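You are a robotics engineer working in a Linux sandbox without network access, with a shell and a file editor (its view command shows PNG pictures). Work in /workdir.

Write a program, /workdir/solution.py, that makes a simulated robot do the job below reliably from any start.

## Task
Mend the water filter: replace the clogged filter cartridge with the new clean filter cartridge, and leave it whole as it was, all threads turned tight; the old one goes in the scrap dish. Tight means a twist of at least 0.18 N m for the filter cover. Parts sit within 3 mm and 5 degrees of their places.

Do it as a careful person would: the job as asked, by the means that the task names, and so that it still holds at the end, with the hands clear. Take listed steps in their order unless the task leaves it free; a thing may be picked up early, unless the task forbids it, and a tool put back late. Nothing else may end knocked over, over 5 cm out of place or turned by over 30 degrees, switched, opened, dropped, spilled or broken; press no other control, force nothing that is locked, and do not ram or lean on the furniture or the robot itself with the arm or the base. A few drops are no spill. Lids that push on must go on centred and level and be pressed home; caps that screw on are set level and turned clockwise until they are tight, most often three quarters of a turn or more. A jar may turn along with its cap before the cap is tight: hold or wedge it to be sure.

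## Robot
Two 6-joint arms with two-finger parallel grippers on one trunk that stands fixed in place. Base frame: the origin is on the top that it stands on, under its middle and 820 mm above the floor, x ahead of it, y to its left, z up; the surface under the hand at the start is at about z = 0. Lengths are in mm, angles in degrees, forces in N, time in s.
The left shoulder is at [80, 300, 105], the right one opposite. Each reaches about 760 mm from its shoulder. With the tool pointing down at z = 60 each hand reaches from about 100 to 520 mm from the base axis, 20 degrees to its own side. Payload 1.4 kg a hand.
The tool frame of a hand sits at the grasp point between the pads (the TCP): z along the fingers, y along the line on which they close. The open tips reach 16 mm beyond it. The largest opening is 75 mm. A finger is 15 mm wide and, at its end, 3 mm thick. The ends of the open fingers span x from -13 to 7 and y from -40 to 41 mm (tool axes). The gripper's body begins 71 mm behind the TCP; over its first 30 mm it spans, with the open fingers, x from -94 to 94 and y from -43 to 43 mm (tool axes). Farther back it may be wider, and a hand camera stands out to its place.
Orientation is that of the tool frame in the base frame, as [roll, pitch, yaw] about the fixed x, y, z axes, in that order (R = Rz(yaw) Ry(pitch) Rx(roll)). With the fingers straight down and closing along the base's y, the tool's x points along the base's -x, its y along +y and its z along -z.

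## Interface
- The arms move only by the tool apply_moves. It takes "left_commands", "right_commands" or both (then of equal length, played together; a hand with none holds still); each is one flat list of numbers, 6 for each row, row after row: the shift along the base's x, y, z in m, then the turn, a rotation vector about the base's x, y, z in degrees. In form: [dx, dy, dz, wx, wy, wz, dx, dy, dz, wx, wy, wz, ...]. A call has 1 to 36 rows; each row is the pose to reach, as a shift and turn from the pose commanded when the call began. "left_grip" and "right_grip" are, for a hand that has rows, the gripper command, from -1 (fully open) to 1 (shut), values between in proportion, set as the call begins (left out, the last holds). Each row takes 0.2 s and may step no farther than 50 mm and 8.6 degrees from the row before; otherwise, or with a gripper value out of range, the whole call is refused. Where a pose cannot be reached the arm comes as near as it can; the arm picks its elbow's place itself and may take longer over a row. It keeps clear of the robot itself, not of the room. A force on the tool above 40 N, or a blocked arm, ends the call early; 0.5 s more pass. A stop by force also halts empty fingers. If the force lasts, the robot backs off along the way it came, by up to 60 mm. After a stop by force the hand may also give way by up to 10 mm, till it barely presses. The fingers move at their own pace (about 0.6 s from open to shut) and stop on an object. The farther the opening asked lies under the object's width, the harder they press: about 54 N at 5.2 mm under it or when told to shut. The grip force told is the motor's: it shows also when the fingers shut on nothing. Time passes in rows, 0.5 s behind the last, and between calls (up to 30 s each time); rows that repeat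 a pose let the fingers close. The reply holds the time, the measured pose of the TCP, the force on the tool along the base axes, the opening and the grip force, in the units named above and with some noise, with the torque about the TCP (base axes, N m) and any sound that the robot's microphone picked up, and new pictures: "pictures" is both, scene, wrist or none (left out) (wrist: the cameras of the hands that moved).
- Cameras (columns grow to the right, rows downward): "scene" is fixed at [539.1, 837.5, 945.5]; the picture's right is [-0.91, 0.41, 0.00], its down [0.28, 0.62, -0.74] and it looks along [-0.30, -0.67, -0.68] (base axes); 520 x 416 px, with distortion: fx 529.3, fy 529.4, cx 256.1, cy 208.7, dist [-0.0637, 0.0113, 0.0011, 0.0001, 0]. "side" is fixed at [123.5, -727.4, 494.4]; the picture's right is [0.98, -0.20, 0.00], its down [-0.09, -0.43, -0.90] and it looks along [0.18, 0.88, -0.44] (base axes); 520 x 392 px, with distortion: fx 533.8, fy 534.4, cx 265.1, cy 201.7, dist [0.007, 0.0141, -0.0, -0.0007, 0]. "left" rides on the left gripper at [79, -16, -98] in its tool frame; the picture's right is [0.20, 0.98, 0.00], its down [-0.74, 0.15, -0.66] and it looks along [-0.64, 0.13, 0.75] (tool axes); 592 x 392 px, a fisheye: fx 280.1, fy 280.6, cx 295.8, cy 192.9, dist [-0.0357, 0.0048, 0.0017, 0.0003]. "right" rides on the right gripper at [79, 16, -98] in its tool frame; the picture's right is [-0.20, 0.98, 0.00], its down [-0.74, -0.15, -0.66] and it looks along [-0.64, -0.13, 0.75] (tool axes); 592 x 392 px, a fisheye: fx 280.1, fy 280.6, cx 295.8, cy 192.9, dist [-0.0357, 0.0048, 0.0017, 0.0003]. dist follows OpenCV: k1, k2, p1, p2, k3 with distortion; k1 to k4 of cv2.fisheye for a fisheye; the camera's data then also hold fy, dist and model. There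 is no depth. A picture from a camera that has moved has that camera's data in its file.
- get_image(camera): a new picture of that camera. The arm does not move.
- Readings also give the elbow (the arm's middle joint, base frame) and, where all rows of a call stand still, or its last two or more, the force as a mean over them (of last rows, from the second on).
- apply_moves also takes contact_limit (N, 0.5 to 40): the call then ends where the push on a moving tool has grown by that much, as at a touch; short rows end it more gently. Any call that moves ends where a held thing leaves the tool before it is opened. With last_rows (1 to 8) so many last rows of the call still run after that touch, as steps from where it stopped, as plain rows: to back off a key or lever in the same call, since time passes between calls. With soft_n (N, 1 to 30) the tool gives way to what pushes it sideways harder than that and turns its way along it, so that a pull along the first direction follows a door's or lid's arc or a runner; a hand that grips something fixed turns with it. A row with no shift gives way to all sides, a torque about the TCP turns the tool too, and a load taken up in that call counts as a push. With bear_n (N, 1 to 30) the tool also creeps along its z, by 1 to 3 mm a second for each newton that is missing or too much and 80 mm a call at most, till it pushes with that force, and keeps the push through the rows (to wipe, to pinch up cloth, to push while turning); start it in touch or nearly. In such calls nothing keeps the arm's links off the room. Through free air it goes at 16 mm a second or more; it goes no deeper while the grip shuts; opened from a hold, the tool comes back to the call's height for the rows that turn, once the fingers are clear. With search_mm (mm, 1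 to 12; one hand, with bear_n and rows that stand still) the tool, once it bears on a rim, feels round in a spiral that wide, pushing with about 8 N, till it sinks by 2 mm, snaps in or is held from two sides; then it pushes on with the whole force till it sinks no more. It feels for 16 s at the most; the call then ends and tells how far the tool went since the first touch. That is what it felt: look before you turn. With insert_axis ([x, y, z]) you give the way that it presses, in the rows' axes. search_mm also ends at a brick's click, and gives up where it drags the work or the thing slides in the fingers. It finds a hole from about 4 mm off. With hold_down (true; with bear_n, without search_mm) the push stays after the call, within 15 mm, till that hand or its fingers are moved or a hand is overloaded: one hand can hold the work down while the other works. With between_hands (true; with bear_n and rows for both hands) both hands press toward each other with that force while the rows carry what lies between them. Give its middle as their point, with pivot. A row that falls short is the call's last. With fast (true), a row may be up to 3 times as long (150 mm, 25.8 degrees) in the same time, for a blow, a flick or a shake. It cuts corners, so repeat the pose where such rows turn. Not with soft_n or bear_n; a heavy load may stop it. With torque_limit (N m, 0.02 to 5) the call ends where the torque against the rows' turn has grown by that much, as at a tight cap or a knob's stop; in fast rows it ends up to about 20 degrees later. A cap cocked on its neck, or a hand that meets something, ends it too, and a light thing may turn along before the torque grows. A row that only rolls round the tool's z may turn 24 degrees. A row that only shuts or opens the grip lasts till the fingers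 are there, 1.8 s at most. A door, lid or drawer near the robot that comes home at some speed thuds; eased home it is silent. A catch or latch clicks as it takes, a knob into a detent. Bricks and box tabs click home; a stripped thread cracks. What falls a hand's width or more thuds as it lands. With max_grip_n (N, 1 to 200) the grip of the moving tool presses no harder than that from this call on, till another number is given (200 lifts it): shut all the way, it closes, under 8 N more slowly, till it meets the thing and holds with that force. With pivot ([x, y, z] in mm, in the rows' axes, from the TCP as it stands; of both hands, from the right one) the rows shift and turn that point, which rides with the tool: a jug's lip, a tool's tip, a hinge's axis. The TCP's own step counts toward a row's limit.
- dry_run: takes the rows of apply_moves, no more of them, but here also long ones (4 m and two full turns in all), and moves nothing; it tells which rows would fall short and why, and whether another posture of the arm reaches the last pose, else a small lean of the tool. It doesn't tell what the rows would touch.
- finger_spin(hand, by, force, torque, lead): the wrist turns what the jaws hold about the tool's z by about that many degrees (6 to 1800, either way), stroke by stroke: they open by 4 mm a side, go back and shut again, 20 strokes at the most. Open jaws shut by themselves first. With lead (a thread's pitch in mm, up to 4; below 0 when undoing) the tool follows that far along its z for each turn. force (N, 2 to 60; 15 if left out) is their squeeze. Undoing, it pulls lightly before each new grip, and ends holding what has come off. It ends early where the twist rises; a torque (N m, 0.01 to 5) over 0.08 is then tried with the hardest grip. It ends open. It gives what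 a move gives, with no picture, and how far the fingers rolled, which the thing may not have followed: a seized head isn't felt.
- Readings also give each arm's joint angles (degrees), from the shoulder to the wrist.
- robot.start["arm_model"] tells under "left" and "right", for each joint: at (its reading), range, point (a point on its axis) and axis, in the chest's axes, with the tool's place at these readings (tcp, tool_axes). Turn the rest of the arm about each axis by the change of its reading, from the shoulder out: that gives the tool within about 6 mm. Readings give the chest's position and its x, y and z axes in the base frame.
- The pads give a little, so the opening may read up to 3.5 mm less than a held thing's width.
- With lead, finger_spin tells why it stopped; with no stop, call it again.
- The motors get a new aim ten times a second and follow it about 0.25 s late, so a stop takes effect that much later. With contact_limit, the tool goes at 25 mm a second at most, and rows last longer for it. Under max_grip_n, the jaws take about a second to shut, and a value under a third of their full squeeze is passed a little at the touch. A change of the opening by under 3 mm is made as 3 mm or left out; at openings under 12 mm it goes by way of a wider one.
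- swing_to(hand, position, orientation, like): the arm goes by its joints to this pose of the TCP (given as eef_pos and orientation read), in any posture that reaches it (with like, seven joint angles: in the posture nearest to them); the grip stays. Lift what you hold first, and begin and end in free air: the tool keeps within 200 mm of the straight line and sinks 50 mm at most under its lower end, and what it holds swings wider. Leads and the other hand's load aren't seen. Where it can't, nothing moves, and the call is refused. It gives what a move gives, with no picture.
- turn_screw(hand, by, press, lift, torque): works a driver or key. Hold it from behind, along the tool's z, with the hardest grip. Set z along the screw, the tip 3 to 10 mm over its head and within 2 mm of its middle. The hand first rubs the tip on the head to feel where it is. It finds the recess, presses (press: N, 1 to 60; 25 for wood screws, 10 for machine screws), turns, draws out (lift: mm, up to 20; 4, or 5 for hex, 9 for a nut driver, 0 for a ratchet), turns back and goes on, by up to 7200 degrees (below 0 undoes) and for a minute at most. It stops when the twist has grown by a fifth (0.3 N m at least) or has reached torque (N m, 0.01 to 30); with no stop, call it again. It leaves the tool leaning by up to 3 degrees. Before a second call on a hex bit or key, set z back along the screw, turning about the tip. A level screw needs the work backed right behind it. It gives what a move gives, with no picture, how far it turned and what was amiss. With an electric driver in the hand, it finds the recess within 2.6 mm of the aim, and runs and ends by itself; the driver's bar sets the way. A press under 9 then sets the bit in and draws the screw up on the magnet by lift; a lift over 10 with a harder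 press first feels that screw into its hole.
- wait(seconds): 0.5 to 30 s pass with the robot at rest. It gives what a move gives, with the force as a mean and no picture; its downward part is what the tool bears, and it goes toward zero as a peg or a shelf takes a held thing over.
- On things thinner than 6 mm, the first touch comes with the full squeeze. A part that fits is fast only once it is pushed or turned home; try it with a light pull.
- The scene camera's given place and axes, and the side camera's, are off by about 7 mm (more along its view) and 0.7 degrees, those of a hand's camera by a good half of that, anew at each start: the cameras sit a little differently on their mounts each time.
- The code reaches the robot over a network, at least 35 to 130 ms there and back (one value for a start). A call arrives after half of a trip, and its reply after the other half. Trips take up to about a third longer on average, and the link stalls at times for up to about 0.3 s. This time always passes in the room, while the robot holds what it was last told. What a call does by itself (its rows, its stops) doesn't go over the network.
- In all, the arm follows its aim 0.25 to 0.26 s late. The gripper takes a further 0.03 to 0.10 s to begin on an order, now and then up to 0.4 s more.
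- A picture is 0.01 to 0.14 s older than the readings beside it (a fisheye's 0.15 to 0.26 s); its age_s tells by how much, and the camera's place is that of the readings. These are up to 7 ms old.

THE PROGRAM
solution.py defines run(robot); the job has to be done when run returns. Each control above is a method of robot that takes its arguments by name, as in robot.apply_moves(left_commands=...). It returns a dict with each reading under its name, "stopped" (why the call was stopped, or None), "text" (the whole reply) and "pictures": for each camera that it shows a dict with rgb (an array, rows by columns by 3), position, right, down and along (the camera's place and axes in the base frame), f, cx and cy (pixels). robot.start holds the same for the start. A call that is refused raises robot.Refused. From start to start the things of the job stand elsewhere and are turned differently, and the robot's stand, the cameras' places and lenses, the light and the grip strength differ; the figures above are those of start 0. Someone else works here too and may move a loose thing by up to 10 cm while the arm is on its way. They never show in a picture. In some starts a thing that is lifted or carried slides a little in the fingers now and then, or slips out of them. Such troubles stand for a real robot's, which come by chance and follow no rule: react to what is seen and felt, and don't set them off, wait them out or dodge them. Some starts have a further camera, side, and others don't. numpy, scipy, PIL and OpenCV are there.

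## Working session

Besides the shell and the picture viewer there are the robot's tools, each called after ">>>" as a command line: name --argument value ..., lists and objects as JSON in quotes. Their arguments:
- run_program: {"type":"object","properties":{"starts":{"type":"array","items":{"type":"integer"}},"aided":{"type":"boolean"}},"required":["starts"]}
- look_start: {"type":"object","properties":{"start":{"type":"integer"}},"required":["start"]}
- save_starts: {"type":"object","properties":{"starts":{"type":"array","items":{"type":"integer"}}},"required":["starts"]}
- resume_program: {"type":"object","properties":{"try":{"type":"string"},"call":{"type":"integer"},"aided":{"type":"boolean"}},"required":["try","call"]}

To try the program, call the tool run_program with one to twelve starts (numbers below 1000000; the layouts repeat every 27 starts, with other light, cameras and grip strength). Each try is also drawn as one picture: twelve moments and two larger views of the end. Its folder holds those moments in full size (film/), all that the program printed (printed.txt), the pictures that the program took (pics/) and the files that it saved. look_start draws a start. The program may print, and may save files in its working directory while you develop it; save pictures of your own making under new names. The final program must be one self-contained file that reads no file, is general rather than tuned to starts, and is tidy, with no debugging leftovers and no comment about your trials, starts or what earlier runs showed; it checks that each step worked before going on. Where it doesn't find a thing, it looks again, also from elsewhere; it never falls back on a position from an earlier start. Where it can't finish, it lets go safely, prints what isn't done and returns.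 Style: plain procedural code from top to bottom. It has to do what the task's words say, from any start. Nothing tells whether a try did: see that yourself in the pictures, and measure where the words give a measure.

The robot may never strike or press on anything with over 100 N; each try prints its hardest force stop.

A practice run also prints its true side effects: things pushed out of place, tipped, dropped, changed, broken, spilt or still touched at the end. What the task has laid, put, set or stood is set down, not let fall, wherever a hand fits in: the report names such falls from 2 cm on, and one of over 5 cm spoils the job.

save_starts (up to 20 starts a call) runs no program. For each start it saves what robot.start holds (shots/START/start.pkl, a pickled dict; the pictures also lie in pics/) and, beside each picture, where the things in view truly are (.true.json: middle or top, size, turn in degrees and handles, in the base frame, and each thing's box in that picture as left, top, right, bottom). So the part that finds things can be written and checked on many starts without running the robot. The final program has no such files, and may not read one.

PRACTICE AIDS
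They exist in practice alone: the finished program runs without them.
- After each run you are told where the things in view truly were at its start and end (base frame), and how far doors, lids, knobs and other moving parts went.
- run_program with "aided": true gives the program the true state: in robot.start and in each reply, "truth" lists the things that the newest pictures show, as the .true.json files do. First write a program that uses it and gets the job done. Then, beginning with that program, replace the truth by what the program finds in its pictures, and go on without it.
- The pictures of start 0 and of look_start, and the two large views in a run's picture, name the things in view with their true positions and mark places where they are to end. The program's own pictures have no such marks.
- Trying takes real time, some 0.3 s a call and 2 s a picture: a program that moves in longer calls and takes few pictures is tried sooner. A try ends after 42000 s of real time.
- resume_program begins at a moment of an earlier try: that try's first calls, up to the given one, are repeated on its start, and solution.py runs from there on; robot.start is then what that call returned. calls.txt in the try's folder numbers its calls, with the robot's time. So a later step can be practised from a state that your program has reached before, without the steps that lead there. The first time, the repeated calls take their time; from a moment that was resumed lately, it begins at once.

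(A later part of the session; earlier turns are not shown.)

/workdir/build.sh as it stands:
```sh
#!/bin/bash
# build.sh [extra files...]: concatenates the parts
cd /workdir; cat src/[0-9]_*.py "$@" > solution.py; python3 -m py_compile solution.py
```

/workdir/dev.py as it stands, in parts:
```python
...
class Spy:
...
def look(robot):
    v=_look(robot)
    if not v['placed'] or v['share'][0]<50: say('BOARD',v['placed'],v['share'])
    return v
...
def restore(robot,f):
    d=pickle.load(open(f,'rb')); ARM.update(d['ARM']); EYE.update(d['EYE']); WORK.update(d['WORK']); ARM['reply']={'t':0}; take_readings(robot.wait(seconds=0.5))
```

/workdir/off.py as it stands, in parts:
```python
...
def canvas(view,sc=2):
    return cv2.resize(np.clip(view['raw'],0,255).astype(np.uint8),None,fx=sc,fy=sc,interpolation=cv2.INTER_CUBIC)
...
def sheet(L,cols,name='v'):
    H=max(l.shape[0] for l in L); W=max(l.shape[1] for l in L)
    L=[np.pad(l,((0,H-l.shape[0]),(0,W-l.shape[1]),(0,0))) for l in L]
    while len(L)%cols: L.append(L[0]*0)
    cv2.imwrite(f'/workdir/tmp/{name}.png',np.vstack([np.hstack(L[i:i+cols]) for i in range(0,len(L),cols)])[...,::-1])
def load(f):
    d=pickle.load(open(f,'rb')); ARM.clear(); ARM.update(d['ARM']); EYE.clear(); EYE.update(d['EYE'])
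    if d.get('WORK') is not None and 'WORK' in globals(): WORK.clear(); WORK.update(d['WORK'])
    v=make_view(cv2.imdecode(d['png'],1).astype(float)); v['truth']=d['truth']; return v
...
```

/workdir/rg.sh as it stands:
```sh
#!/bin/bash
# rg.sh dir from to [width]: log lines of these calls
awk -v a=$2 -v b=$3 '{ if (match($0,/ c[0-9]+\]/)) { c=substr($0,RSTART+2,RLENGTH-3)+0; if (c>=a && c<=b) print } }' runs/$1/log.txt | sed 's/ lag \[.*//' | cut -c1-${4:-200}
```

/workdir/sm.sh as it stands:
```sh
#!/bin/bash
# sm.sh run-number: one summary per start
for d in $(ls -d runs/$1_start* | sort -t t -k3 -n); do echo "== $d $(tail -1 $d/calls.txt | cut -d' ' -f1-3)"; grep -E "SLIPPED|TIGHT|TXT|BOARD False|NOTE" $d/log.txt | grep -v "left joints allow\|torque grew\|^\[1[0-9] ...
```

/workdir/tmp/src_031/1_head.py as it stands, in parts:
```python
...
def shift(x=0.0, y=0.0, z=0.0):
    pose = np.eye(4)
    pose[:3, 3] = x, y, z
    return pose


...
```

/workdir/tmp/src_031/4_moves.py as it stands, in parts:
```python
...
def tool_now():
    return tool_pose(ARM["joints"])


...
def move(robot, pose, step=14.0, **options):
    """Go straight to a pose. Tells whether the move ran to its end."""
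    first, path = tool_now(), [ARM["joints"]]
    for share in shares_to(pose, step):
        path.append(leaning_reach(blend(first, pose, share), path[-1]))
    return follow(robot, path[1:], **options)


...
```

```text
truly, at the start (base frame, mm): clean filter cartridge middle [328.0, -195.0, 50.0], turned -97.0 degrees; filter cover middle [291.0, -82.0, 88.0], turned -97.0 degrees; filter scrap top [280.0, 194.0, 16.0], turned -97.0 degrees; hair dryer switch middle [393.0, 380.0, 48.0], turned to -0.0 degrees (shut 0.0, open 50.0); hair dryer middle [372.0, 349.0, 36.0], turned -97.0 degrees; roller heater switch middle [480.0, 246.0, 28.0], turned to -0.0 degrees (shut 0.0, open 50.0); curling wand cord middle [496.0, -347.0, 49.0]; toothbrush charger middle [512.0, -302.0, 17.0], turned -97.0 degrees; roller heater lid middle [557.0, 312.0, 102.0], turned to -0.0 degrees (shut 0.0, open 95.0); hot roller middle [406.0, 436.0, 30.0], turned 83.0 degrees; nail lamp button middle [521.0, -177.0, 109.0], slid to -0.0 (shut 0.0, open 3.0); rechargeable cell middle [328.0, -412.0, 8.0], turned -77.0 degrees; sprung minus contact middle [451.0, -435.0, 24.0], slid to -0.0 (shut 0.0, open 4.0); scrap dish middle [280.0, 194.0, 22.0], turned -97.0 degrees; roller heater middle [558.0, 312.0, 35.0], turned -97.0 degrees; battery charger middle [464.0, -437.0, 14.0], turned -97.0 degrees
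truly, at the end (base frame, mm): clean filter cartridge middle [290.0, -82.0, 68.0], turned -85.0 degrees; filter cover middle [291.0, -82.0, 88.0], turned 44.0 degrees; clogged filter cartridge middle [281.0, 195.0, 54.0], turned -61.0 degrees; filter scrap top [279.0, 194.0, 16.0], turned -97.0 degrees; hair dryer middle [372.0, 349.0, 36.0], turned -97.0 degrees; hair dryer switch middle [393.0, 380.0, 48.0], turned to -0.0 degrees (shut 0.0, open 50.0); curling wand switch middle [224.0, -399.0, 44.0], turned to -0.0 degrees (shut 0.0, open 50.0); hot roller middle [406.0, 436.0, 30.0], turned 83.0 degrees; rechargeable cell middle [328.0, -412.0, 8.0], turned -77.0 degrees; curling wand middle [217.0, -499.0, 18.0], turned -97.0 degrees; water filter housing middle [291.0, -82.0, 38.0], turned -100.0 degrees; scrap dish middle [279.0, 194.0, 22.0], turned -97.0 degrees; roller heater lid middle [557.0, 312.0, 102.0], turned to -0.0 degrees (shut 0.0, open 95.0); roller heater switch middle [480.0, 246.0, 28.0], turned to -0.0 degrees (shut 0.0, open 50.0); cleaner start button middle [490.0, 516.0, 25.0], slid to -0.0 (shut 0.0, open 3.0); curling wand cord middle [496.0, -347.0, 49.0]
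truly, parts that move: hair dryer switch turns from 0 (shut) to 50 (open) degrees: -0 at the start, -0 to -0 on the way, -0 at the end; roller heater switch turns from 0 (shut) to 50 (open) degrees: -0 at the start, -0 to -0 on the way, -0 at the end; roller heater lid turns from 0 (shut) to 95 (open) degrees: -0 at the start, -0 to -0 on the way, -0 at the end; nail lamp button slides from 0 (shut) to 3 (open) mm: -0 at the start, -0 to -0 on the way, -0 at the end; sprung minus contact slides from 0 (shut) to 4 (open) mm: -0 at the start, -0 to -0 on the way, -0 at the end; curling wand switch turns from 0 (shut) to 50 (open) degrees: -0 at the start, -0 to -0 on the way, -0 at the end; cleaner start button slides from 0 (shut) to 3 (open) mm: -0 at the start, -0 to -0 on the way, -0 at the end; wax heat dial turns from 0 (shut) to 140 (open) degrees: 0 at the start, 0 to 0 on the way, 0 at the end
Done: the new cartridge is in, the cover is tight, and the old cartridge is in the dish.

start 2710: the program ran to its end; ended at 825 s after 537 calls; force stops 0; side effects: none; picture: runs/031_start2710/film.png
truly, at the start (base frame, mm): clean filter cartridge middle [361.0, -166.0, 50.0], turned -92.0 degrees; filter cover middle [315.0, -56.0, 88.0], turned -92.0 degrees; filter scrap top [283.0, 218.0, 16.0], turned -92.0 degrees; roller heater switch middle [478.0, 285.0, 28.0], turned to -0.0 degrees (shut 0.0, open 50.0); hair dryer switch middle [381.0, 412.0, 48.0], turned to -0.0 degrees (shut 0.0, open 50.0); hair dryer middle [363.0, 380.0, 36.0], turned -92.0 degrees; rechargeable cell middle [378.0, -383.0, 8.0], turned -72.0 degrees; curling wand cord middle [541.0, -305.0, 49.0]; scrap dish middle [283.0, 218.0, 22.0], turned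 -92.0 degrees; roller heater lid middle [551.0, 357.0, 102.0], turned to -0.0 degrees (shut 0.0, open 95.0); curling wand switch middle [273.0, -378.0, 44.0], turned to -0.0 degrees (shut 0.0, open 50.0); sprung minus contact middle [502.0, -397.0, 24.0], slid to -0.0 (shut 0.0, open 4.0); wax heat dial middle [445.0, 136.0, 40.0], turned to 0.0 degrees (shut 0.0, open 140.0); roller heater middle [552.0, 357.0, 35.0], turned -92.0 degrees; battery charger middle [515.0, -397.0, 14.0], turned -92.0 degrees; toothbrush charger middle [553.0, -258.0, 17.0], turned -92.0 degrees
truly, at the end (base frame, mm): clean filter cartridge middle [315.0, -56.0, 68.0], turned -85.0 degrees; filter cover middle [315.0, -56.0, 88.0], turned 49.0 degrees; clogged filter cartridge middle [284.0, 230.0, 54.0], turned -55.0 degrees; filter scrap top [283.0, 218.0, 16.0], turned -92.0 degrees; hair dryer middle [363.0, 380.0, 36.0], turned -92.0 degrees; hair dryer switch middle [381.0, 412.0, 48.0], turned to -0.0 degrees (shut 0.0, open 50.0); curling wand switch middle [273.0, -378.0, 44.0], turned to -0.0 degrees (shut 0.0, open 50.0); hot roller middle [391.0, 469.0, 30.0], turned 88.0 degrees; curling wand middle [274.0, -478.0, 18.0], turned -92.0 degrees; rechargeable cell middle [378.0, -383.0, 8.0], turned -72.0 degrees; scrap dish middle [283.0, 218.0, 22.0], turned -92.0 degrees; roller heater lid middle [551.0, 357.0, 102.0], turned to -0.0 degrees (shut 0.0, open 95.0); roller heater switch middle [478.0, 285.0, 28.0], turned to -0.0 degrees (shut 0.0, open 50.0); cleaner start button middle [468.0, 556.0, 25.0], slid to -0.0 (shut 0.0, open 3.0); water filter housing middle [315.0, -56.0, 38.0], turned -95.0 degrees; lavender oil bottle pump middle [379.0, -567.0, 157.0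], slid to -0.0 (shut 0.0, open 14.0)
truly, parts that move: roller heater switch turns from 0 (shut) to 50 (open) degrees: -0 at the start, -0 to -0 on the way, -0 at the end; hair dryer switch turns from 0 (shut) to 50 (open) degrees: -0 at the start, -0 to -0 on the way, -0 at the end; roller heater lid turns from 0 (shut) to 95 (open) degrees: -0 at the start, -0 to -0 on the way, -0 at the end; curling wand switch turns from 0 (shut) to 50 (open) degrees: -0 at the start, -0 to -0 on the way, -0 at the end; sprung minus contact slides from 0 (shut) to 4 (open) mm: -0 at the start, -0 to -0 on the way, -0 at the end; wax heat dial turns from 0 (shut) to 140 (open) degrees: 0 at the start, 0 to 0 on the way, 0 at the end; nail lamp button slides from 0 (shut) to 3 (open) mm: -0 at the start, -0 to -0 on the way, -0 at the end; cleaner start button slides from 0 (shut) to 3 (open) mm: -0 at the start, -0 to -0 on the way, -0 at the end
Done: the new cartridge is in, the cover is tight, and the old cartridge is in the dish.

start 2711: the program ran to its end; ended at 885 s after 551 calls; force stops 0; side effects: none; picture: runs/031_start2711/film.png
truly, at the start (base frame, mm): clean filter cartridge middle [340.0, -211.0, 50.0], turned -97.0 degrees; filter cover middle [303.0, -98.0, 88.0], turned -97.0 degrees; filter scrap top [291.0, 177.0, 16.0], turned -97.0 degrees; hair dryer switch middle [404.0, 363.0, 48.0], turned to -0.0 degrees (shut 0.0, open 50.0); hair dryer middle [383.0, 332.0, 36.0], turned -97.0 degrees; roller heater switch middle [491.0, 229.0, 28.0], turned to -0.0 degrees (shut 0.0, open 50.0); curling wand cord middle [509.0, -363.0, 49.0]; hot roller middle [418.0, 419.0, 30.0], turned 83.0 degrees; nail lamp button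 middle [534.0, -193.0, 109.0], slid to -0.0 (shut 0.0, open 3.0); toothbrush charger middle [524.0, -318.0, 17.0], turned -97.0 degrees; roller heater lid middle [569.0, 296.0, 102.0], turned to -0.0 degrees (shut 0.0, open 95.0); scrap dish middle [291.0, 177.0, 22.0], turned -97.0 degrees; rechargeable cell middle [341.0, -429.0, 8.0], turned -77.0 degrees; roller heater middle [570.0, 296.0, 35.0], turned -97.0 degrees; sprung minus contact middle [464.0, -452.0, 24.0], slid to -0.0 (shut 0.0, open 4.0); battery charger middle [476.0, -453.0, 14.0], turned -97.0 degrees
truly, at the end (base frame, mm): clean filter cartridge middle [302.0, -98.0, 68.0], turned -80.0 degrees; filter cover middle [303.0, -98.0, 88.0], turned 76.0 degrees; clogged filter cartridge middle [291.0, 164.0, 54.0], turned -68.0 degrees; filter scrap top [291.0, 177.0, 16.0], turned -97.0 degrees; hair dryer middle [383.0, 332.0, 36.0], turned -97.0 degrees; hair dryer switch middle [404.0, 363.0, 48.0], turned to -0.0 degrees (shut 0.0, open 50.0); hot roller middle [418.0, 419.0, 30.0], turned 83.0 degrees; curling wand switch middle [236.0, -416.0, 44.0], turned to -0.0 degrees (shut 0.0, open 50.0); water filter housing middle [303.0, -98.0, 38.0], turned -100.0 degrees; curling wand middle [230.0, -516.0, 18.0], turned -97.0 degrees; rechargeable cell middle [341.0, -429.0, 8.0], turned -77.0 degrees; cleaner start button middle [501.0, 500.0, 25.0], slid to -0.0 (shut 0.0, open 3.0); scrap dish middle [291.0, 177.0, 22.0], turned -97.0 degrees; roller heater lid middle [569.0, 296.0, 102.0], turned to -0.0 degrees (shut 0.0, open 95.0); roller heater switch middle [491.0, 229.0, 28.0], turned to -0.0 degrees (shut 0.0, open 50.0); ultrasonic cleaner lid middle [579.0, 541.0, 99.0], turned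 to -0.0 degrees (shut 0.0, open 100.0)
truly, parts that move: hair dryer switch turns from 0 (shut) to 50 (open) degrees: -0 at the start, -0 to -0 on the way, -0 at the end; roller heater switch turns from 0 (shut) to 50 (open) degrees: -0 at the start, -0 to -0 on the way, -0 at the end; nail lamp button slides from 0 (shut) to 3 (open) mm: -0 at the start, -0 to -0 on the way, -0 at the end; roller heater lid turns from 0 (shut) to 95 (open) degrees: -0 at the start, -0 to -0 on the way, -0 at the end; sprung minus contact slides from 0 (shut) to 4 (open) mm: -0 at the start, -0 to -0 on the way, -0 at the end; curling wand switch turns from 0 (shut) to 50 (open) degrees: -0 at the start, -0 to -0 on the way, -0 at the end; cleaner start button slides from 0 (shut) to 3 (open) mm: -0 at the start, -0 to -0 on the way, -0 at the end; ultrasonic cleaner lid turns from 0 (shut) to 100 (open) degrees: -0 at the start, -0 to -0 on the way, -0 at the end
Done: the new cartridge is in, the cover is tight, and the old cartridge is in the dish.
```

```bash
cd /workdir; ./sm.sh 031 150
```

```text
== runs/031_start2700 518 827.9 s
[817 c512] TIGHT [ 0.    0.   49.89]
== runs/031_start2701 518 799.8 s
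[378 c235] TXT apply_moves stopped in row 6 (right hand): the held thing left the tool; the commanded pose is now the measured one
[382 c236] SLIPPED old cartridge [ -2.62  -1.6  100.56] 0.0
[789 c512] TIGHT [ 0.    0.   49.67]
The old cartridge slipped out of the fingers.
== runs/031_start2702 543 832.0 s
[822 c537] TIGHT [ 0.    0.   49.95]
== runs/031_start2703 562 965.1 s
[407 c243] NOTE slid old cartridge [ 0.5   1.18 -5.08] 1.2 -0.06 0.25
[606 c397] TXT apply_moves heard: thud
[606 c397] TXT apply_moves stopped in row 8 (right hand): the held thing left the tool; the commanded pose is now the measured one
[611 c398] SLIPPED cover [ -24.43 -105.66  119.33] 0.0
[624 c409] NOTE seeking cover (-30, -160, -30)
[641 c412] NOTE seeking cover (-40, -30, 0) (np.float64(0.05), array([-100.,  169.,   35.]), 93)
[657 c415] NOTE seeking cover (-130, -100, -20)
[674 c418] NOTE seeking cover (70, -20, 30) (np.float64(0.01), array([-124.,  143.,   32.]), 88)
[691 c421] NOTE seeking cover (-130, -10, 10)
[706 c424] NOTE seeking cover (-20, 120, 0) (np.float64(0.0), array([-180.,  185.,   49.]), 94)
[806 c471] NOTE no grip cover 75.0 [ 7.97 20.82 21.86]
[841 c491] NOTE no grip cover 75.0 [ 9.34 16.55 17.25]
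[876 c511] NOTE no grip cover 75.0 [ 4.5   9.91 14.41]
[911 c531] NOTE no grip cover 75.0 [ 2.76  6.44 12.55]
[945 c551] NOTE no grip cover 75.0 [1.7  4.88 9.59]
The cover slipped out of the fingers.
Stopped: the cover could not be gripped. Not done: cover screwed on tight.
== runs/031_start2704 335 553.5 s
[294 c164] NOTE seeking gasket (-40, -30, 0) (np.float64(0.05), array([ -2., -14., 102.]), 37) (np.float64(0.07), array([  1., -10., 100.]), 40)
[300 c167] NOTE seeking gasket (70, -20, 30) (np.float64(0.18), array([ -4., -10., 101.]), 28) (np.float64(0.15), array([ -4., -10., 101.]), 28)
[323 c187] TXT apply_moves stopped in row 5 (right hand): the held thing left the tool; the commanded pose is now the measured one
[326 c188] SLIPPED gasket [-55.83  73.98  12.43] 4.4
[340 c201] NOTE seeking gasket (-20, 120, 0)
[346 c204] NOTE seeking gasket (-40, -30, 0)
[352 c207] NOTE seeking gasket (-130, -10, 10)
[359 c210] NOTE seeking gasket (70, -20, 30) (np.float64(0.02), array([-63.,  78.,  12.]), 0) (np.float64(0.18), array([-57.,  70.,  19.]), 35)
[391 c232] NOTE seeking gasket (-20, 120, 0)
[397 c235] NOTE seeking gasket (-130, -10, 10)
[402 c238] NOTE seeking gasket (-40, -30, 0)
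[408 c241] NOTE seeking gasket (70, -20, 30) (np.float64(0.2), array([-57.,  70.,  19.]), 36)
[440 c263] NOTE seeking gasket (-20, 120, 0)
[446 c266] NOTE seeking gasket (-130, -10, 10)
[452 c269] NOTE seeking gasket (-40, -30, 0)
[457 c272] NOTE seeking gasket (70, -20, 30) (np.float64(0.18), array([-58.,  70.,  19.]), 35)
[500 c301] SLIPPED gasket [-54.94  71.62  11.21] 7.1
[514 c314] NOTE seeking gasket (-20, 120, 0)
[520 c317] NOTE seeking gasket (-130, -10, 10)
[526 c320] NOTE seeking gasket (-40, -30, 0)
[531 c323] NOTE seeking gasket (70, -20, 30)
[538 c326] NOTE seeking gasket (-130, -100, -20)
[543 c329] NOTE seeking gasket (-30, -160, -30)
The gasket slipped out of the fingers.
The gasket slipped out of the fingers.
Stopped: the gasket is not to be found. Not done: gasket to the mat, strainer to the mat, old cartridge to the dish, new cartridge to the filter, strainer to the filter, gasket to the filter, cover sc
== runs/031_start2705 579 913.2 s
[901 c573] TIGHT [ 0.    0.   49.73]
== runs/031_start2706 513 811.2 s
[546 c359] TXT apply_moves heard: thud
[546 c359] TXT apply_moves stopped in row 8 (right hand): the held thing left the tool; the commanded pose is now the measured one
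[551 c360] SLIPPED gasket [-54.07  73.94 122.48] 0.0
[800 c507] TIGHT [ 0.   0.  49.7]
The gasket slipped out of the fingers.
== runs/031_start2707 615 968.9 s
[613 c400] TXT apply_moves stopped in row 7 (right hand): the held thing left the tool; the commanded pose is now the measured one
[618 c401] SLIPPED gasket [ -0.69  -3.06 119.57] 0.0
[649 c428] NOTE slid gasket [-0.33 -0.63  2.34] 12.9 -0.14 0.16
[671 c444] TXT apply_moves stopped in row 1 (right hand): the held thing left the tool; the commanded pose is now the measured one
[673 c445] SLIPPED gasket [ -0.7   -0.62 112.42] 0.0
[705 c470] NOTE slid gasket [ 1.98 -1.28 -2.35] 17.4 -0.14 0.4
[958 c609] TIGHT [ 0.    0.   49.46]
The gasket slipped out of the fingers.
The gasket slipped out of the fingers.
== runs/031_start2708 520 839.8 s
[367 c212] NOTE slid strainer [ 0.58  0.26 -5.38] 2.6 -1.22 0.24
[598 c391] TXT apply_moves stopped in row 7 (right hand): the held thing left the tool; the commanded pose is now the measured one
[602 c392] SLIPPED cover [ -29.4  -106.45  107.33] 0.0
[828 c514] TIGHT [ 0.    0.   49.87]
The cover slipped out of the fingers.
== runs/031_start2709 516 797.3 s
[787 c510] TIGHT [ 0.    0.   49.86]
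== runs/031_start2710 537 825.0 s
[814 c531] TIGHT [ 0.    0.   49.77]
== runs/031_start2711 551 885.2 s
[874 c545] TIGHT [ 0.    0.   49.88]
```

```bash
cd /workdir && ./rg.sh 031_start2704 148 200 215
```

```text
[278 c148]   follow 7 free d [ -0.  -2. -11.  13.  -0.  -0.] e [ 0.02  0.28 -0.32  0.34 -0.04 -0.06] mm [-0.1  0.1  0.1]
[278 c149] view 25 by find_part tool [ -28.5 -104.5  111.9] gap 75.1 clean:[360, -124, 50]t0 mesh strainer:[303, -19, 95]t0 gasket:[301, -31, 106]t90 cover:[283, -127, 51]t0 clogged:[303, -19, 68]t0 housing:[303, -2
[278 c149] spot cover -> [ -27.2 -105.7   12. ]r[ -0.  -0. -24.]
[278 c149] MOVED cover mat [ -27.24 -105.75   12.  ] 0
[280 c151]   follow 5 free d [-0.  0. -6.  6. -0. -0.] e [-0.01  0.03  0.44 -0.12  0.04 -0.1 ] mm [-0.9 -1.  -2. ]
[284 c153]   follow 8 free d [ 13.  23. -31.   9.  -3. -23.] e [-0.11  0.31 -0.32  0.61 -0.19  0.25] mm [-0.9 -0.9 -0.3]
[286 c156] view 26 by find_part tool [ -1.1  -2.1 137.9] gap 39.1 clean:[360, -124, 50]t0 mesh strainer:[303, -19, 95]t0 gasket:[301, -31, 106]t90 cover:[283, -127, 51]t0 clogged:[303, -19, 68]t0 housing:[303, -20, 
[286 c156] spot gasket -> None
[289 c158]   follow 5 free d [-0. -7.  2. -3. -0. -1.] e [-0.1   0.65 -0.7   0.68 -0.11  0.06] mm [ 0.2 -0.2 -0.9]
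[289 c159] view 27 by look_from tool [ -0.8  -0.9 169. ] gap 39.1 clean:[360, -124, 50]t0 mesh strainer:[303, -19, 95]t0 gasket:[301, -31, 106]t90 cover:[283, -127, 51]t0 clogged:[303, -19, 68]t0 housing:[303, -20, 
[289 c159] spot gasket -> None
[294 c163]   follow 5 free d [  1. -13.  16.  -4.  -0.  -0.] e [-0.39  0.25 -0.    0.07 -0.05 -0.2 ] mm [ 1.6 -1.4 -1.3]
[294 c164] view 28 by look_from tool [-38.5 -31.6 168.7] gap 75.1 clean:[360, -124, 50]t0 mesh strainer:[303, -19, 95]t0 gasket:[301, -31, 106]t90 cover:[283, -127, 51]t0 clogged:[303, -19, 68]t0 housing:[303, -20, 
[294 c164] NOTE seeking gasket (-40, -30, 0) (np.float64(0.05), array([ -2., -14., 102.]), 37) (np.float64(0.07), array([  1., -10., 100.]), 40)
[300 c166]   follow 8 free d [ -9.  21. -29.   7.  -6. -28.] e [-0.01  0.04  0.51 -0.1  -0.12  0.18] mm [-1.1 -0.3 -2.5]
[300 c167] view 29 by look_from tool [ 68.9 -20.3 167.5] gap 75.1 clean:[360, -124, 50]t0 mesh strainer:[303, -19, 95]t0 gasket:[301, -31, 106]t90 cover:[283, -127, 51]t0 clogged:[303, -19, 68]t0 housing:[303, -20, 
[300 c167] NOTE seeking gasket (70, -20, 30) (np.float64(0.18), array([ -4., -10., 101.]), 28) (np.float64(0.15), array([ -4., -10., 101.]), 28)
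[305 c169]   follow 6 free d [ 7. -7. 16. -3.  6. 25.] e [-0.15  0.45 -0.01  0.14 -0.18 -0.13] mm [ 0.2 -0.5 -2.6]
[308 c171]   follow 5 free d [ 0. -1.  6. -5.  0.  0.] e [-0.15  0.55 -0.45  0.28 -0.18 -0.03] mm [ 0.8  0.2 -1.4]
[308 c171]    trim [0.73 0.11 0.04] [False False False] [0.   0.05 0.  ]
[313 c177] view 30 by note_grip tool [ -1.5  -9.1 120. ] gap 22.1 clean:[360, -124, 50]t0 mesh strainer:[303, -19, 94]t0 gasket:[301, -32, 105]t90 cover:[283, -127, 51]t0 clogged:[303, -19, 68]t0 housing:[303, -20, 
[313 c177] gripped gasket 22.1 [ 4.18  0.89 18.73] -0.24
[316 c179]   follow 5 free d [-0.  1. -7.  6. -0. -0.] e [ 0.03 -0.04  0.66 -0.22  0.01 -0.07] mm [-1.  -0.9 -2.4]
[316 c180] view 31 by check_hold tool [ -2.5 -11.6 143.6] gap 22.1 clean:[360, -124, 50]t0 mesh strainer:[303, -19, 95]t0 gasket:[300, -32, 129]t90 cover:[283, -127, 51]t0 clogged:[303, -19, 68]t0 housing:[303, -20,
[316 c180] hold gasket [ 4.16  0.22 19.07] -0.28 [ 2.75  0.29 21.63] -0.24 2.1
[316 c180] spot_on_mat -> [-54.7  76.6  12. ]
[319 c182]   follow 8 free d [ 16. -22.  33. -40.   7.  15.] e [ 0.13  0.06  0.01  0.13 -0.1   0.14] mm [-1.3  0.1 -0.7]
[319 c183] view 32 by check_hold tool [-61.   71.4 137.9] gap 22.1 clean:[360, -124, 50]t0 mesh strainer:[303, -19, 95]t0 gasket:[239, 49, 123]t115 cover:[283, -127, 51]t0 clogged:[303, -19, 68]t0 housing:[303, -20,
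[319 c183] hold gasket [ 3.75  0.19 18.79] -0.35 [ 0.98 -0.6  24.09] -0.25 15.0
[319 c183] spot_on_mat -> [-54.7  76.6  12. ]
[323 c185]   follow 6 free d [ -0.   4.  15. -19.   0.   0.] e [ 0.01  0.89 -0.43  0.67 -0.08  0.13] mm [-0.9 -0.8 -4.4]
[323 c186] view 33 by check_hold tool [-60.6  70.4  50.2] gap 22.1 clean:[360, -124, 50]t0 mesh strainer:[303, -19, 95]t0 gasket:[239, 50, 37]t114 cover:[283, -127, 51]t0 clogged:[303, -19, 68]t0 housing:[303, -20, 
[323 c186] hold gasket [ 3.65  0.19 18.78] -0.4 [ 0.56  0.35 23.24] -0.29 6.6
[323 c186] spot_on_mat -> [-54.7  76.6  12. ]
[323 c187] TXT apply_moves stopped in row 5 (right hand): the held thing left the tool; the commanded pose is now the measured one
[323 c187] STOPPED stopped in row 5 (right hand): the held thing left the tool; the commanded pose is now the measured one
[326 c188] SLIPPED gasket [-55.83  73.98  12.43] 4.4
[326 c188] release [-55.83  73.98  12.43] [-0.6, 0.0, 0.3]
[331 c192]   follow 5 free d [-0. -2. -3.  5. -0. -0.] e [-0.08  0.02  0.29 -0.22 -0.07 -0.05] mm [ 0.  -0.9 -1.4]
[331 c193] view 34 by find_part tool [-62.2  69.3  51. ] gap 39.4 clean:[360, -124, 50]t0 mesh strainer:[303, -19, 95]t0 gasket:[239, 45, 24]t90 cover:[283, -127, 51]t0 clogged:[303, -19, 68]t0 housing:[303, -20, 38
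[331 c193] spot gasket -> None
[335 c195]   follow 9 free d [ -1.  19. -57.  60.  -6. -12.] e [-0.01 -0.12  0.71 -0.17 -0.01 -0.11] mm [-0.6 -1.4 -2.2]
[335 c196] view 35 by look_from tool [-63.   68.2 167.7] gap 39.4 clean:[360, -124, 50]t0 mesh strainer:[303, -19, 95]t0 gasket:[239, 45, 24]t90 cover:[283, -127, 51]t0 clogged:[303, -19, 68]t0 housing:[303, -20, 38
[335 c196] spot gasket -> None
[340 c200]   follow 5 free d [ -1.  12. -19.  -0.  -0.   0.] e [-0.18  0.28  0.14  0.22 -0.1   0.23] mm [ 0.4 -1.3 -2.8]
```

```bash
cd /workdir && ./rg.sh 031_start2703 390 426 215 | grep -v follow
```

```text
[600 c391]    trim [-1.53 -1.31 -1.34] [False  True False] [-0.42  0.09 -0.23]
[604 c393]    trim [ 0.25 -1.12 -1.  ] [False False False] [-0.42  0.08 -0.23]
[606 c396] view 68 by note_grip tool [ -26.8 -106.8   58.1] gap 63.2 clean:[301, -50, 68]t0 mesh strainer:[300, -50, 95]t0 gasket:[300, -50, 102]t0 cover:[277, -156, 51]t0 clogged:[254, 210, 54]t0 housing:[301, -50,
[606 c396] gripped cover 63.2 [ 6.28 -0.21 45.68] 0.03
[606 c397] TXT apply_moves heard: thud
[606 c397] TXT apply_moves stopped in row 8 (right hand): the held thing left the tool; the commanded pose is now the measured one
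[606 c397] STOPPED stopped in row 8 (right hand): the held thing left the tool; the commanded pose is now the measured one
[611 c398] SLIPPED cover [ -24.43 -105.66  119.33] 0.0
[611 c398] release [ -24.43 -105.66  119.33] [-0.3, 0.2, -0.3]
[614 c401] view 69 by find_part tool [ -26.  -106.   165.4] gap 75.0 clean:[301, -50, 68]t0 mesh strainer:[300, -50, 95]t0 gasket:[300, -50, 102]t0 cover:[147, 152, 35]t123 clogged:[254, 210, 54]t0 housing:[301, -49
[614 c401] spot cover -> None
[617 c404] view 70 by look_from tool [ -26.9 -106.8  168.8] gap 75.0 clean:[301, -50, 68]t0 mesh strainer:[300, -50, 95]t0 gasket:[300, -50, 102]t0 cover:[147, 152, 35]t123 clogged:[254, 210, 54]t0 housing:[301, -49
[617 c404] spot cover -> None
[624 c409] view 71 by look_from tool [ -30.6 -159.8  169. ] gap 75.0 clean:[301, -50, 68]t0 mesh strainer:[300, -50, 95]t0 gasket:[300, -50, 102]t0 cover:[147, 152, 35]t123 housing:[301, -49, 38]t0 scrap dish:[253, 
[624 c409] NOTE seeking cover (-30, -160, -30)
[641 c412] view 72 by look_from tool [-39.5 -31.3 167.9] gap 75.0 clean:[301, -50, 68]t0 mesh strainer:[300, -50, 95]t0 gasket:[300, -50, 102]t0 cover:[147, 152, 35]t123 clogged:[254, 210, 54]t0 housing:[301, -49, 3
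[641 c412] NOTE seeking cover (-40, -30, 0) (np.float64(0.05), array([-100.,  169.,   35.]), 93)
[657 c415] view 73 by look_from tool [-130.5 -101.3  170.6] gap 75.0 clean:[301, -50, 68]t0 mesh strainer:[300, -50, 95]t0 gasket:[300, -50, 102]t0 cover:[147, 152, 35]t123 clogged:[254, 210, 54]t0 housing:[301, -49
[657 c415] NOTE seeking cover (-130, -100, -20)
[674 c418] view 74 by look_from tool [ 69.7 -21.1 167.7] gap 75.0 clean:[301, -50, 68]t0 mesh strainer:[300, -50, 95]t0 gasket:[300, -50, 102]t0 cover:[147, 152, 35]t123 clogged:[254, 210, 54]t0 housing:[301, -49, 3
[674 c418] NOTE seeking cover (70, -20, 30) (np.float64(0.01), array([-124.,  143.,   32.]), 88)
[691 c421] view 75 by look_from tool [-132.   -11.7  168.9] gap 75.0 clean:[301, -50, 68]t0 mesh strainer:[300, -50, 95]t0 gasket:[300, -50, 102]t0 cover:[147, 152, 35]t123 clogged:[254, 210, 54]t0 housing:[301, -49
[691 c421] NOTE seeking cover (-130, -10, 10)
[706 c424] view 76 by look_from tool [-20.5 120.2 167.5] gap 75.0 clean:[301, -50, 68]t0 mesh strainer:[300, -50, 95]t0 gasket:[300, -50, 102]t0 cover:[147, 152, 35]t123 clogged:[254, 210, 54]t0 housing:[301, -49, 3
[706 c424] NOTE seeking cover (-20, 120, 0) (np.float64(0.0), array([-180.,  185.,   49.]), 94)
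[706 c424] MOVED cover astray [-99.9  168.63  35.27] 93
```

```bash
cd /workdir && ./rg.sh 031_start2704 112 147 235 | sed 's/clean:\[[^]]*\]t0 //; s/housing:.*//' 
```

```text
[233 c112]   follow 22 free d [ -4.  -0.  -0.   0.  20. 155.] e [0.06 0.11 0.36 0.29 0.1  0.15] mm [-1.9 -1.9 -2.2]
[233 c113] view 19 by cover_height tool [ -2.9  -1.1 102.7] gap 75.1 cover:[303, -20, 97]t0 
[233 c113] cover [-0.31  0.41 58.52] [-0.22  0.03 12.63] 0.25
[236 c115]   follow 5 free d [ -0.  -2. -11.   9.  -0.  -0.] e [-0.09 -0.04  0.37  0.2  -0.17 -0.18] mm [-1.5 -1.7 -1.4]
[238 c117]   follow 5 free d [-0. -2.  0. -1. -0. -0.] e [ 0.01  0.2   0.22  0.12 -0.04  0.01] mm [-0.8 -0.6 -2.2]
[243 c119]   follow 18 free d [  2.   5.  -8.  -2.  -9. -78.] e [-0.12 -0.05  0.22  0.23 -0.08  0.06] mm [-0.8 -1.6 -0.6]
[246 c121]   follow 5 free d [ 0. -0.  2. -2.  0. -0.] e [-0.07  0.11  0.31 -0.01  0.14  0.21] mm [-0.1 -1.1 -1.9]
[248 c124] view 20 by find_part tool [ -0.5  -2.3 158.1] gap 75.1 cover:[303, -20, 97]t0 
[248 c124] spot cover -> [-0.1 -0.3 59.7]r[ 0. -1. 13.]
[252 c126]   follow 9 free d [  0.  -2.  15. -13.  -0.  -0.] e [-0.09 -0.06  0.67 -0.26 -0.04 -0.04] mm [-0.8 -1.6 -2.5]
[252 c126]    trim [-0.97 -1.6  -1.08] [False  True False] [0. 0. 0.]
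[254 c128]   follow 6 PRESS d [ 0.  0.  0. -0.  0.  0.] e [ 0.04  0.05 -0.02 -0.14  0.14  0.13] mm [ 0.5  0.5 -0.2]
[254 c128]    trim [ 0.88  0.03 -1.31] [False False False] [0.   0.05 0.  ]
[257 c131] view 21 by note_grip tool [ -0.3  -0.5 105.3] gap 62.6 cover:[303, -20, 97]t0 
[257 c131] gripped cover 62.6 [ 7.13 -0.35 45.01] 0.26
[260 c133]   follow 5 free d [ -0.   2. -17.  15.  -0.  -0.] e [-0.07  0.63  0.49 -0.02  0.06 -0.06] mm [-0.1 -1.  -5.8]
[260 c134] view 22 by check_hold tool [ -0.3  -2.4 161. ] gap 62.6 cover:[303, -21, 153]t1 clogged:[302, -20, 68]t0 
[260 c134] hold cover [ 7.38 -0.37 45.31] 0.23 [ 7.38 -0.18 45.43] 0.25 0.2
[260 c134] spot_on_mat -> [ -25.2 -103.9   12. ]
[264 c136]   follow 8 free d [-13. -21.  25.  -5.   4.  23.] e [ 0.04  0.48  0.2  -0.53 -0.04 -0.01] mm [ 1.5  1.4 -3.1]
[264 c137] view 23 by check_hold tool [ -24.1 -102.7  163.8] gap 62.6 mesh strainer:[303, -19, 95]t0 gasket:[301, -31, 106]t90 cover:[286, -123, 156]t0 clogged:[303, -19, 68]t0 
[264 c137] hold cover [ 6.98 -0.36 45.3 ] 0.25 [ 7.15 -0.02 45.18] 0.27 0.3
[264 c137] spot_on_mat -> [ -25.2 -103.9   12. ]
[267 c139]   follow 6 free d [ -0.  -0.  19. -18.   0.   0.] e [ 0.07  0.38  0.08  0.14 -0.09 -0.  ] mm [-1.3 -0.2 -2. ]
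[267 c140] view 24 by check_hold tool [ -27.1 -104.2   80.7] gap 62.6 mesh strainer:[303, -19, 95]t0 gasket:[301, -31, 106]t90 cover:[284, -126, 73]t1 clogged:[303, -19, 68]t0 
[267 c140] hold cover [ 7.01 -0.38 45.18] 0.2 [ 7.06 -0.21 45.26] 0.22 0.2
[267 c140] spot_on_mat -> [ -25.2 -103.9   12. ]
[270 c142]   follow 5 free d [ 0.  1.  3. -5.  0.  0.] e [ 0.21  0.29 -0.04  0.47 -0.03  0.14] mm [-2.3 -0.2 -1.1]
[272 c144]   follow 5 PRESS d [0. 2. 0. 0. 0. 0.] e [ 0.03 -1.08 -0.07  0.08  0.   -0.05] mm [0.7 0.7 5.2]
[272 c144] release [ -28.66 -104.44   13.1 ] [-2.9, -2.2, 4.9]
```

```bash
cd /workdir && ./rg.sh 031_start2707 394 490 235 | sed 's/clean:\[[^]]*\]t0 //; s/cover:.*//' | grep -v "follow\|trim"
```

```text
[610 c396] view 67 by note_grip tool [-55.5  72.5  29.2] gap 22.5 mesh strainer:[289, -105, 95]t0 gasket:[243, -26, 15]t1 
[610 c396] gripped gasket 22.5 [-0.66 -0.08 17.35] 0.42
[613 c399] view 68 by check_hold tool [-55.6  70.1 135. ] gap 22.5 mesh strainer:[289, -105, 95]t0 gasket:[242, -27, 121]t1 
[613 c399] hold gasket [-0.78 -0.1  17.55] 0.42 [-1.56 -0.31 18.58] 0.42 1.4
[613 c400] TXT apply_moves stopped in row 7 (right hand): the held thing left the tool; the commanded pose is now the measured one
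[613 c400] STOPPED stopped in row 7 (right hand): the held thing left the tool; the commanded pose is now the measured one
[618 c401] SLIPPED gasket [ -0.69  -3.06 119.57] 0.0
[618 c401] release [ -0.69  -3.06 119.57] [0.1, -0.2, -0.6]
[623 c406] view 69 by find_part tool [ -3.1  -5.8 158.9] gap 39.0 mesh strainer:[289, -105, 95]t0 gasket:[289, -109, 105]t29 
[623 c406] spot gasket -> [ -0.3  -3.9 102. ]r[ 0. -0. -0.]
[623 c406] MOVED gasket filter [ -0.29  -3.94 102.03] 0
[629 c411] view 70 by find_part tool [ -2.7  -5.9 138.3] gap 39.0 mesh strainer:[289, -105, 95]t0 gasket:[289, -109, 105]t29 
[629 c411] spot gasket -> None
[632 c414] view 71 by look_from tool [ -2.2  -6.6 167.6] gap 39.0 mesh strainer:[289, -105, 95]t0 gasket:[289, -109, 105]t29 
[632 c414] spot gasket -> [  0.   -3.8 101.2]r[ 0. -0. -0.]
[646 c425] view 72 by note_grip tool [ -0.7  -5.1 118.4] gap 24.1 mesh strainer:[289, -105, 95]t0 gasket:[289, -109, 105]t29 
[646 c425] gripped gasket 24.1 [ 0.07 -0.65 17.3 ] -0.2
[649 c428] view 73 by check_hold tool [ -1.4  -5.  137.6] gap 24.1 mesh strainer:[289, -105, 95]t0 gasket:[289, -109, 124]t29 
[649 c428] hold gasket [ 0.49 -0.22 17.02] -0.14 [ 0.5  -0.25 14.92] 0.16 12.4
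[649 c428] NOTE slid gasket [-0.33 -0.63  2.34] 12.9 -0.14 0.16
[654 c431] view 74 by check_hold tool [  1.3  -3.2 134.6] gap 24.1 mesh strainer:[289, -105, 95]t0 gasket:[290, -108, 121]t22 
[654 c431] hold gasket [ 0.76 -0.38 14.57] 0.04 [ 0.94 -0.43 14.11] 0.13 3.4
[654 c431] miss [ 0.97 -2.05  8.59] 1.5203301086143428
[658 c434] view 75 by check_hold tool [  1.   -1.8 123.4] gap 24.1 mesh strainer:[289, -105, 95]t0 gasket:[289, -107, 110]t23 
[658 c434] hold gasket [ 0.68 -0.34 14.79] 0.14 [ 0.81 -0.45 14.44] 0.16 3.7
[658 c434] miss [-0.43 -1.88 -2.53] 0.7108455358440573
[668 c441] view 76 by check_hold tool [  1.4  -1.3 126.7] gap 24.1 mesh strainer:[289, -105, 95]t0 gasket:[290, -104, 114]t24 
[668 c441] hold gasket [ 0.67 -0.4  14.71] 0.12 [ 1.38 -0.54 13.55] 0.19 3.3
[668 c441] miss [0.2  1.4  1.38] 0.8087014756235583
[671 c444] TXT apply_moves stopped in row 1 (right hand): the held thing left the tool; the commanded pose is now the measured one
[671 c444] STOPPED stopped in row 1 (right hand): the held thing left the tool; the commanded pose is now the measured one
[673 c445] SLIPPED gasket [ -0.7   -0.62 112.42] 0.0
[673 c445] release [ -0.7   -0.62 112.42] [0.0, -0.7, -0.3]
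[678 c450] view 77 by find_part tool [  1.3  -2.1 147. ] gap 39.0 mesh strainer:[289, -105, 95]t0 gasket:[289, -105, 104]t17 
[678 c450] spot gasket -> [ -1.9  -0.  102.8]r[-0.  0. -0.]
[678 c450] MOVED gasket astray [ -1.87  -0.01 102.82] 0
[686 c455] view 78 by find_part tool [ -3.8  -1.8 140.1] gap 39.0 mesh strainer:[289, -105, 95]t0 gasket:[289, -105, 104]t17 
[686 c455] spot gasket -> [ -1.   -0.3 101.9]r[ -6. -13.   0.]
[693 c460] view 79 by find_part tool [ -6.1   1.5 138.3] gap 39.0 mesh strainer:[289, -105, 95]t0 gasket:[289, -105, 104]t17 
[693 c460] spot gasket -> [ -0.1  -0.7 100.7]r[ -9. -17.   0.]
[702 c467] view 80 by note_grip tool [ -6.9   2.4 116.8] gap 23.7 mesh strainer:[291, -105, 95]t0 gasket:[290, -106, 102]t1 
[702 c467] gripped gasket 23.7 [-1.02 -0.13 18.97] -0.08
[705 c470] view 81 by check_hold tool [ -8.5   1.5 141.8] gap 23.7 mesh strainer:[291, -106, 95]t0 gasket:[289, -107, 126]t0 
[705 c470] hold gasket [ 0.   -0.01 17.33] -0.14 [ 0.35 -0.21 20.89] 0.4 17.6
[705 c470] NOTE slid gasket [ 1.98 -1.28 -2.35] 17.4 -0.14 0.4
[710 c473] view 82 by check_hold tool [ -9.6  -7.8 141.6] gap 23.7 mesh strainer:[291, -106, 95]t0 gasket:[286, -107, 126]t1 
[710 c473] hold gasket [ 0.53 -0.19 20.46] 0.4 [-0.47 -0.43 21.93] 0.43 1.1
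[710 c473] miss [-1.5  -1.7  11.72] 1.3702671770290815
[714 c476] view 83 by check_hold tool [-10.1  -7.6 129.1] gap 23.7 mesh strainer:[291, -106, 95]t0 gasket:[287, -107, 114]t0 
[714 c476] hold gasket [ 0.51 -0.24 20.53] 0.33 [ 1.29 -0.05 19.39] 0.38 0.7
[714 c476] miss [-1.06 -0.98 -0.77] 0.0838887104136035
[717 c479] view 84 by check_hold tool [ -8.3  -7.1 129.3] gap 23.7 mesh strainer:[291, -106, 95]t0 gasket:[288, -106, 114]t1 
[717 c479] hold gasket [ 0.5 -0.2 20.5] 0.33 [ 1.48  0.04 19.07] 0.4 1.1
[717 c479] miss [ 0.22  0.12 -0.21] 0.16454087697280168
[721 c481] sunk to [ 1.93  1.81 97.96] [-1.3, -2.1, 3.3]
[721 c481] release [ 1.93  1.81 97.96] [-1.3, -2.1, 3.3]
[726 c486] view 85 by find_part tool [ -4.3  -4.7 137.1] gap 38.7 mesh strainer:[290, -104, 95]t0 gasket:[290, -104, 102]t0 
[726 c486] spot gasket -> [ 0.1  0.6 98.9]r[-0.  0. -0.]
[726 c486] MOVED gasket filter [ 0.06  0.64 98.86] 0
```

```bash
cd /workdir && cat > t28.py <<'E'
from off import *
run=sys.argv[1]; L=[]
for n in sys.argv[2:]:
    v=load(f'runs/{run}/w{int(n):03d}.pkl'); im=canvas(v,1); cv2.putText(im,n,(4,16),0,0.6,(255,0,255),2); L.append(im)
sheet(L,3 if len(L)>4 else 2)
E
python3 t28.py 031_start2704 21 22 23 24 25 26
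```

```text
(no output)
```

View /workdir/tmp/v.png

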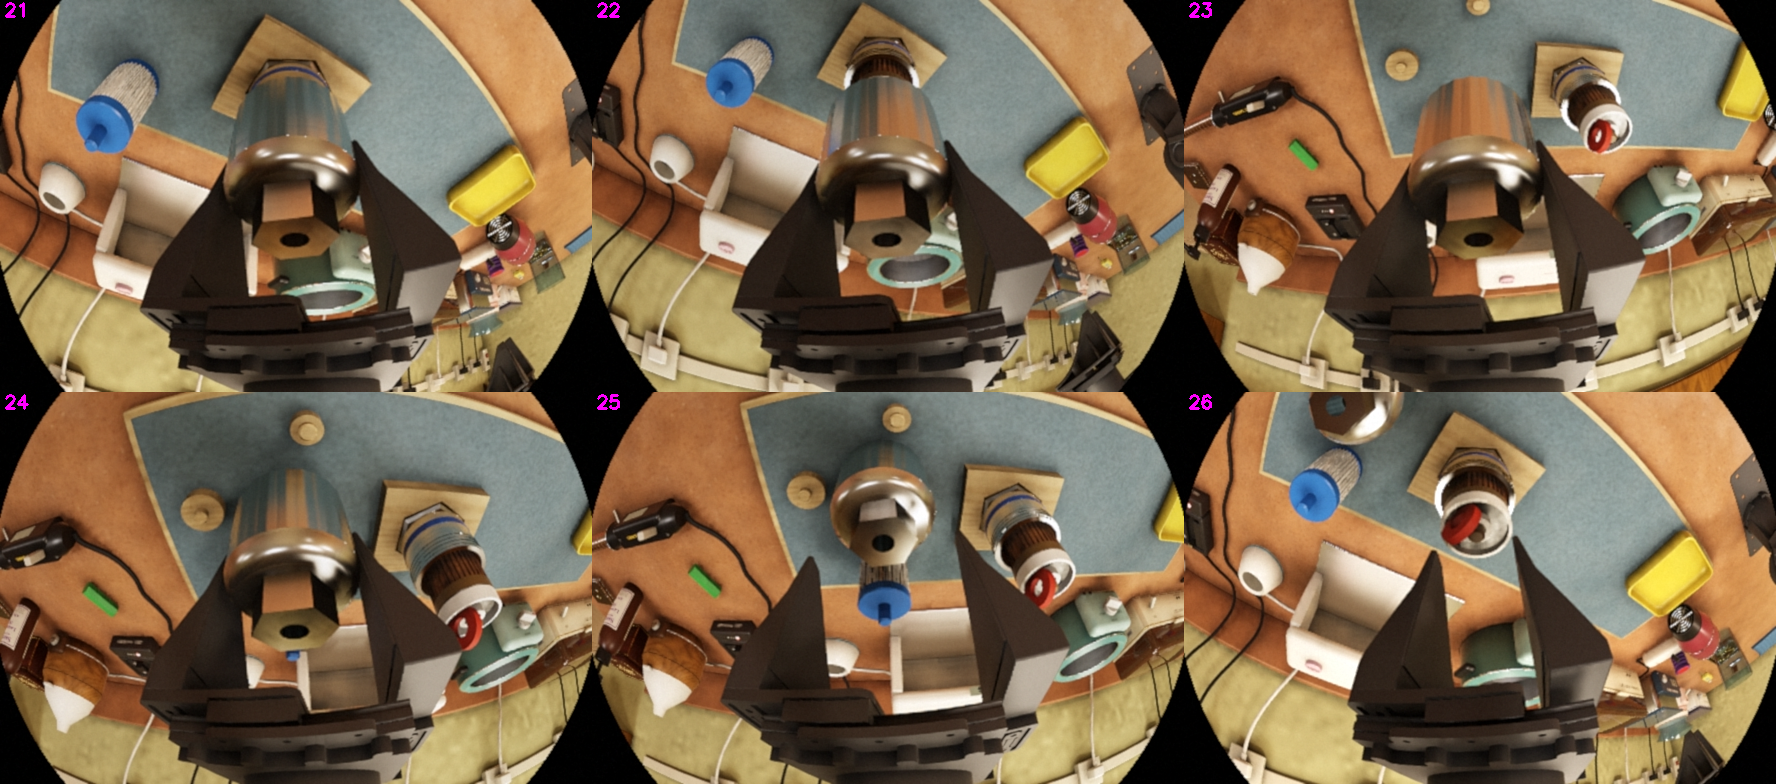

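```bash
cd /workdir && cat > e8.py <<'E'
def run(robot):
    robot=Spy(robot); restore(robot,'/workdir/runs/031_start2704/w022.pkl')
    move(robot,shift(z=70)@tool_now()); look(robot)
    print([ (x['name'],x['centre'],x.get('tilt')) for x in robot.get_image(camera='right')['truth'] if 'gasket' in x['name'] or 'strainer' in x['name']])
E
./build.sh dev.py e8.py; sed -n 132,137p runs/031_start2704/calls.txt | cut -c1-700
```

```text
132 258.9 s apply_moves
133 259.9 s wait
134 259.9 s get_image
135 262.5 s apply_moves
136 263.5 s wait
137 263.6 s get_image
```

>>> resume_program --try "031_start2704" --call 134 --aided true

```text
start 2704: the program ran to its end; ended at 264 s after 5 calls; force stops 0; side effects: filter cover is still touched; picture: runs/032_start2704/film.png
truly, at the start (base frame, mm): clean filter cartridge middle [360.0, -124.0, 50.0], turned -86.0 degrees; filter cover middle [303.0, -20.0, 88.0], turned -86.0 degrees; filter scrap top [240.0, 248.0, 16.0], turned -86.0 degrees; roller heater switch middle [427.0, 337.0, 28.0], turned to -0.0 degrees (shut 0.0, open 50.0); rechargeable cell middle [401.0, -338.0, 8.0], turned -66.0 degrees; curling wand switch middle [296.0, -344.0, 44.0], turned to -0.0 degrees (shut 0.0, open 50.0); wax heat dial middle [410.0, 185.0, 40.0], turned to 0.0 degrees (shut 0.0, open 140.0); roller heater lid middle [491.0, 417.0, 102.0], turned to -0.0 degrees (shut 0.0, open 95.0); sprung minus contact middle [526.0, -338.0, 24.0], slid to -0.0 (shut 0.0, open 4.0); wax warmer middle [498.0, 192.0, 38.0], turned -86.0 degrees; curling wand middle [308.0, -444.0, 18.0], turned -86.0 degrees; curling wand cord middle [554.0, -242.0, 49.0]; battery charger middle [539.0, -337.0, 14.0], turned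 -86.0 degrees; roller heater middle [492.0, 417.0, 35.0], turned -86.0 degrees; hair dryer switch middle [316.0, 452.0, 48.0], turned to -0.0 degrees (shut 0.0, open 50.0); scrap dish middle [240.0, 248.0, 22.0], turned -86.0 degrees
truly, at the end (base frame, mm): clean filter cartridge middle [360.0, -124.0, 50.0], turned -86.0 degrees; mesh strainer middle [303.0, -21.0, 95.0], turned -79.0 degrees; filter gasket middle [303.0, -21.0, 102.0], turned -76.0 degrees; filter cover middle [303.0, -21.0, 219.0], turned 107.0 degrees; clogged filter cartridge middle [302.0, -20.0, 68.0], turned -83.0 degrees; filter scrap top [240.0, 248.0, 16.0], turned -86.0 degrees; hair dryer switch middle [316.0, 452.0, 48.0], turned to -0.0 degrees (shut 0.0, open 50.0); hair dryer middle [301.0, 418.0, 36.0], turned -86.0 degrees; water filter housing middle [303.0, -20.0, 38.0], turned -83.0 degrees; roller heater lid middle [491.0, 417.0, 102.0], turned to -0.0 degrees (shut 0.0, open 95.0); hot roller middle [319.0, 510.0, 30.0], turned 94.0 degrees; roller heater switch middle [427.0, 337.0, 28.0], turned to -0.0 degrees (shut 0.0, open 50.0); water filter work board middle [292.0, 51.0, 15.0], turned -86.0 degrees; scrap dish middle [240.0, 248.0, 22.0], turned -86.0 degrees; roller heater middle [492.0, 417.0, 35.0], turned -86.0 degrees; nail lamp button middle [547.0, -70.0, 109.0], slid to -0.0 (shut 0.0, open 3.0)
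truly, parts that move: roller heater switch turns from 0 (shut) to 50 (open) degrees: -0 at the start, -0 to -0 on the way, -0 at the end; curling wand switch turns from 0 (shut) to 50 (open) degrees: -0 at the start, -0 to -0 on the way, -0 at the end; wax heat dial turns from 0 (shut) to 140 (open) degrees: 0 at the start, 0 to 0 on the way, 0 at the end; roller heater lid turns from 0 (shut) to 95 (open) degrees: -0 at the start, -0 to -0 on the way, -0 at the end; sprung minus contact slides from 0 (shut) to 4 (open) mm: -0 at the start, -0 to -0 on the way, -0 at the end; hair dryer switch turns from 0 (shut) to 50 (open) degrees: -0 at the start, -0 to -0 on the way, -0 at the end; lavender oil bottle pump slides from 0 (shut) to 14 (open) mm: -0 at the start, -0 to -0 on the way, -0 at the end; cleaner start button slides from 0 (shut) to 3 (open) mm: -0 at the start, -0 to -0 on the way, -0 at the end
[('mesh strainer', [303.0, -21.0, 95.0], 0), ('filter gasket', [303.0, -21.0, 102.0], 0)]
```

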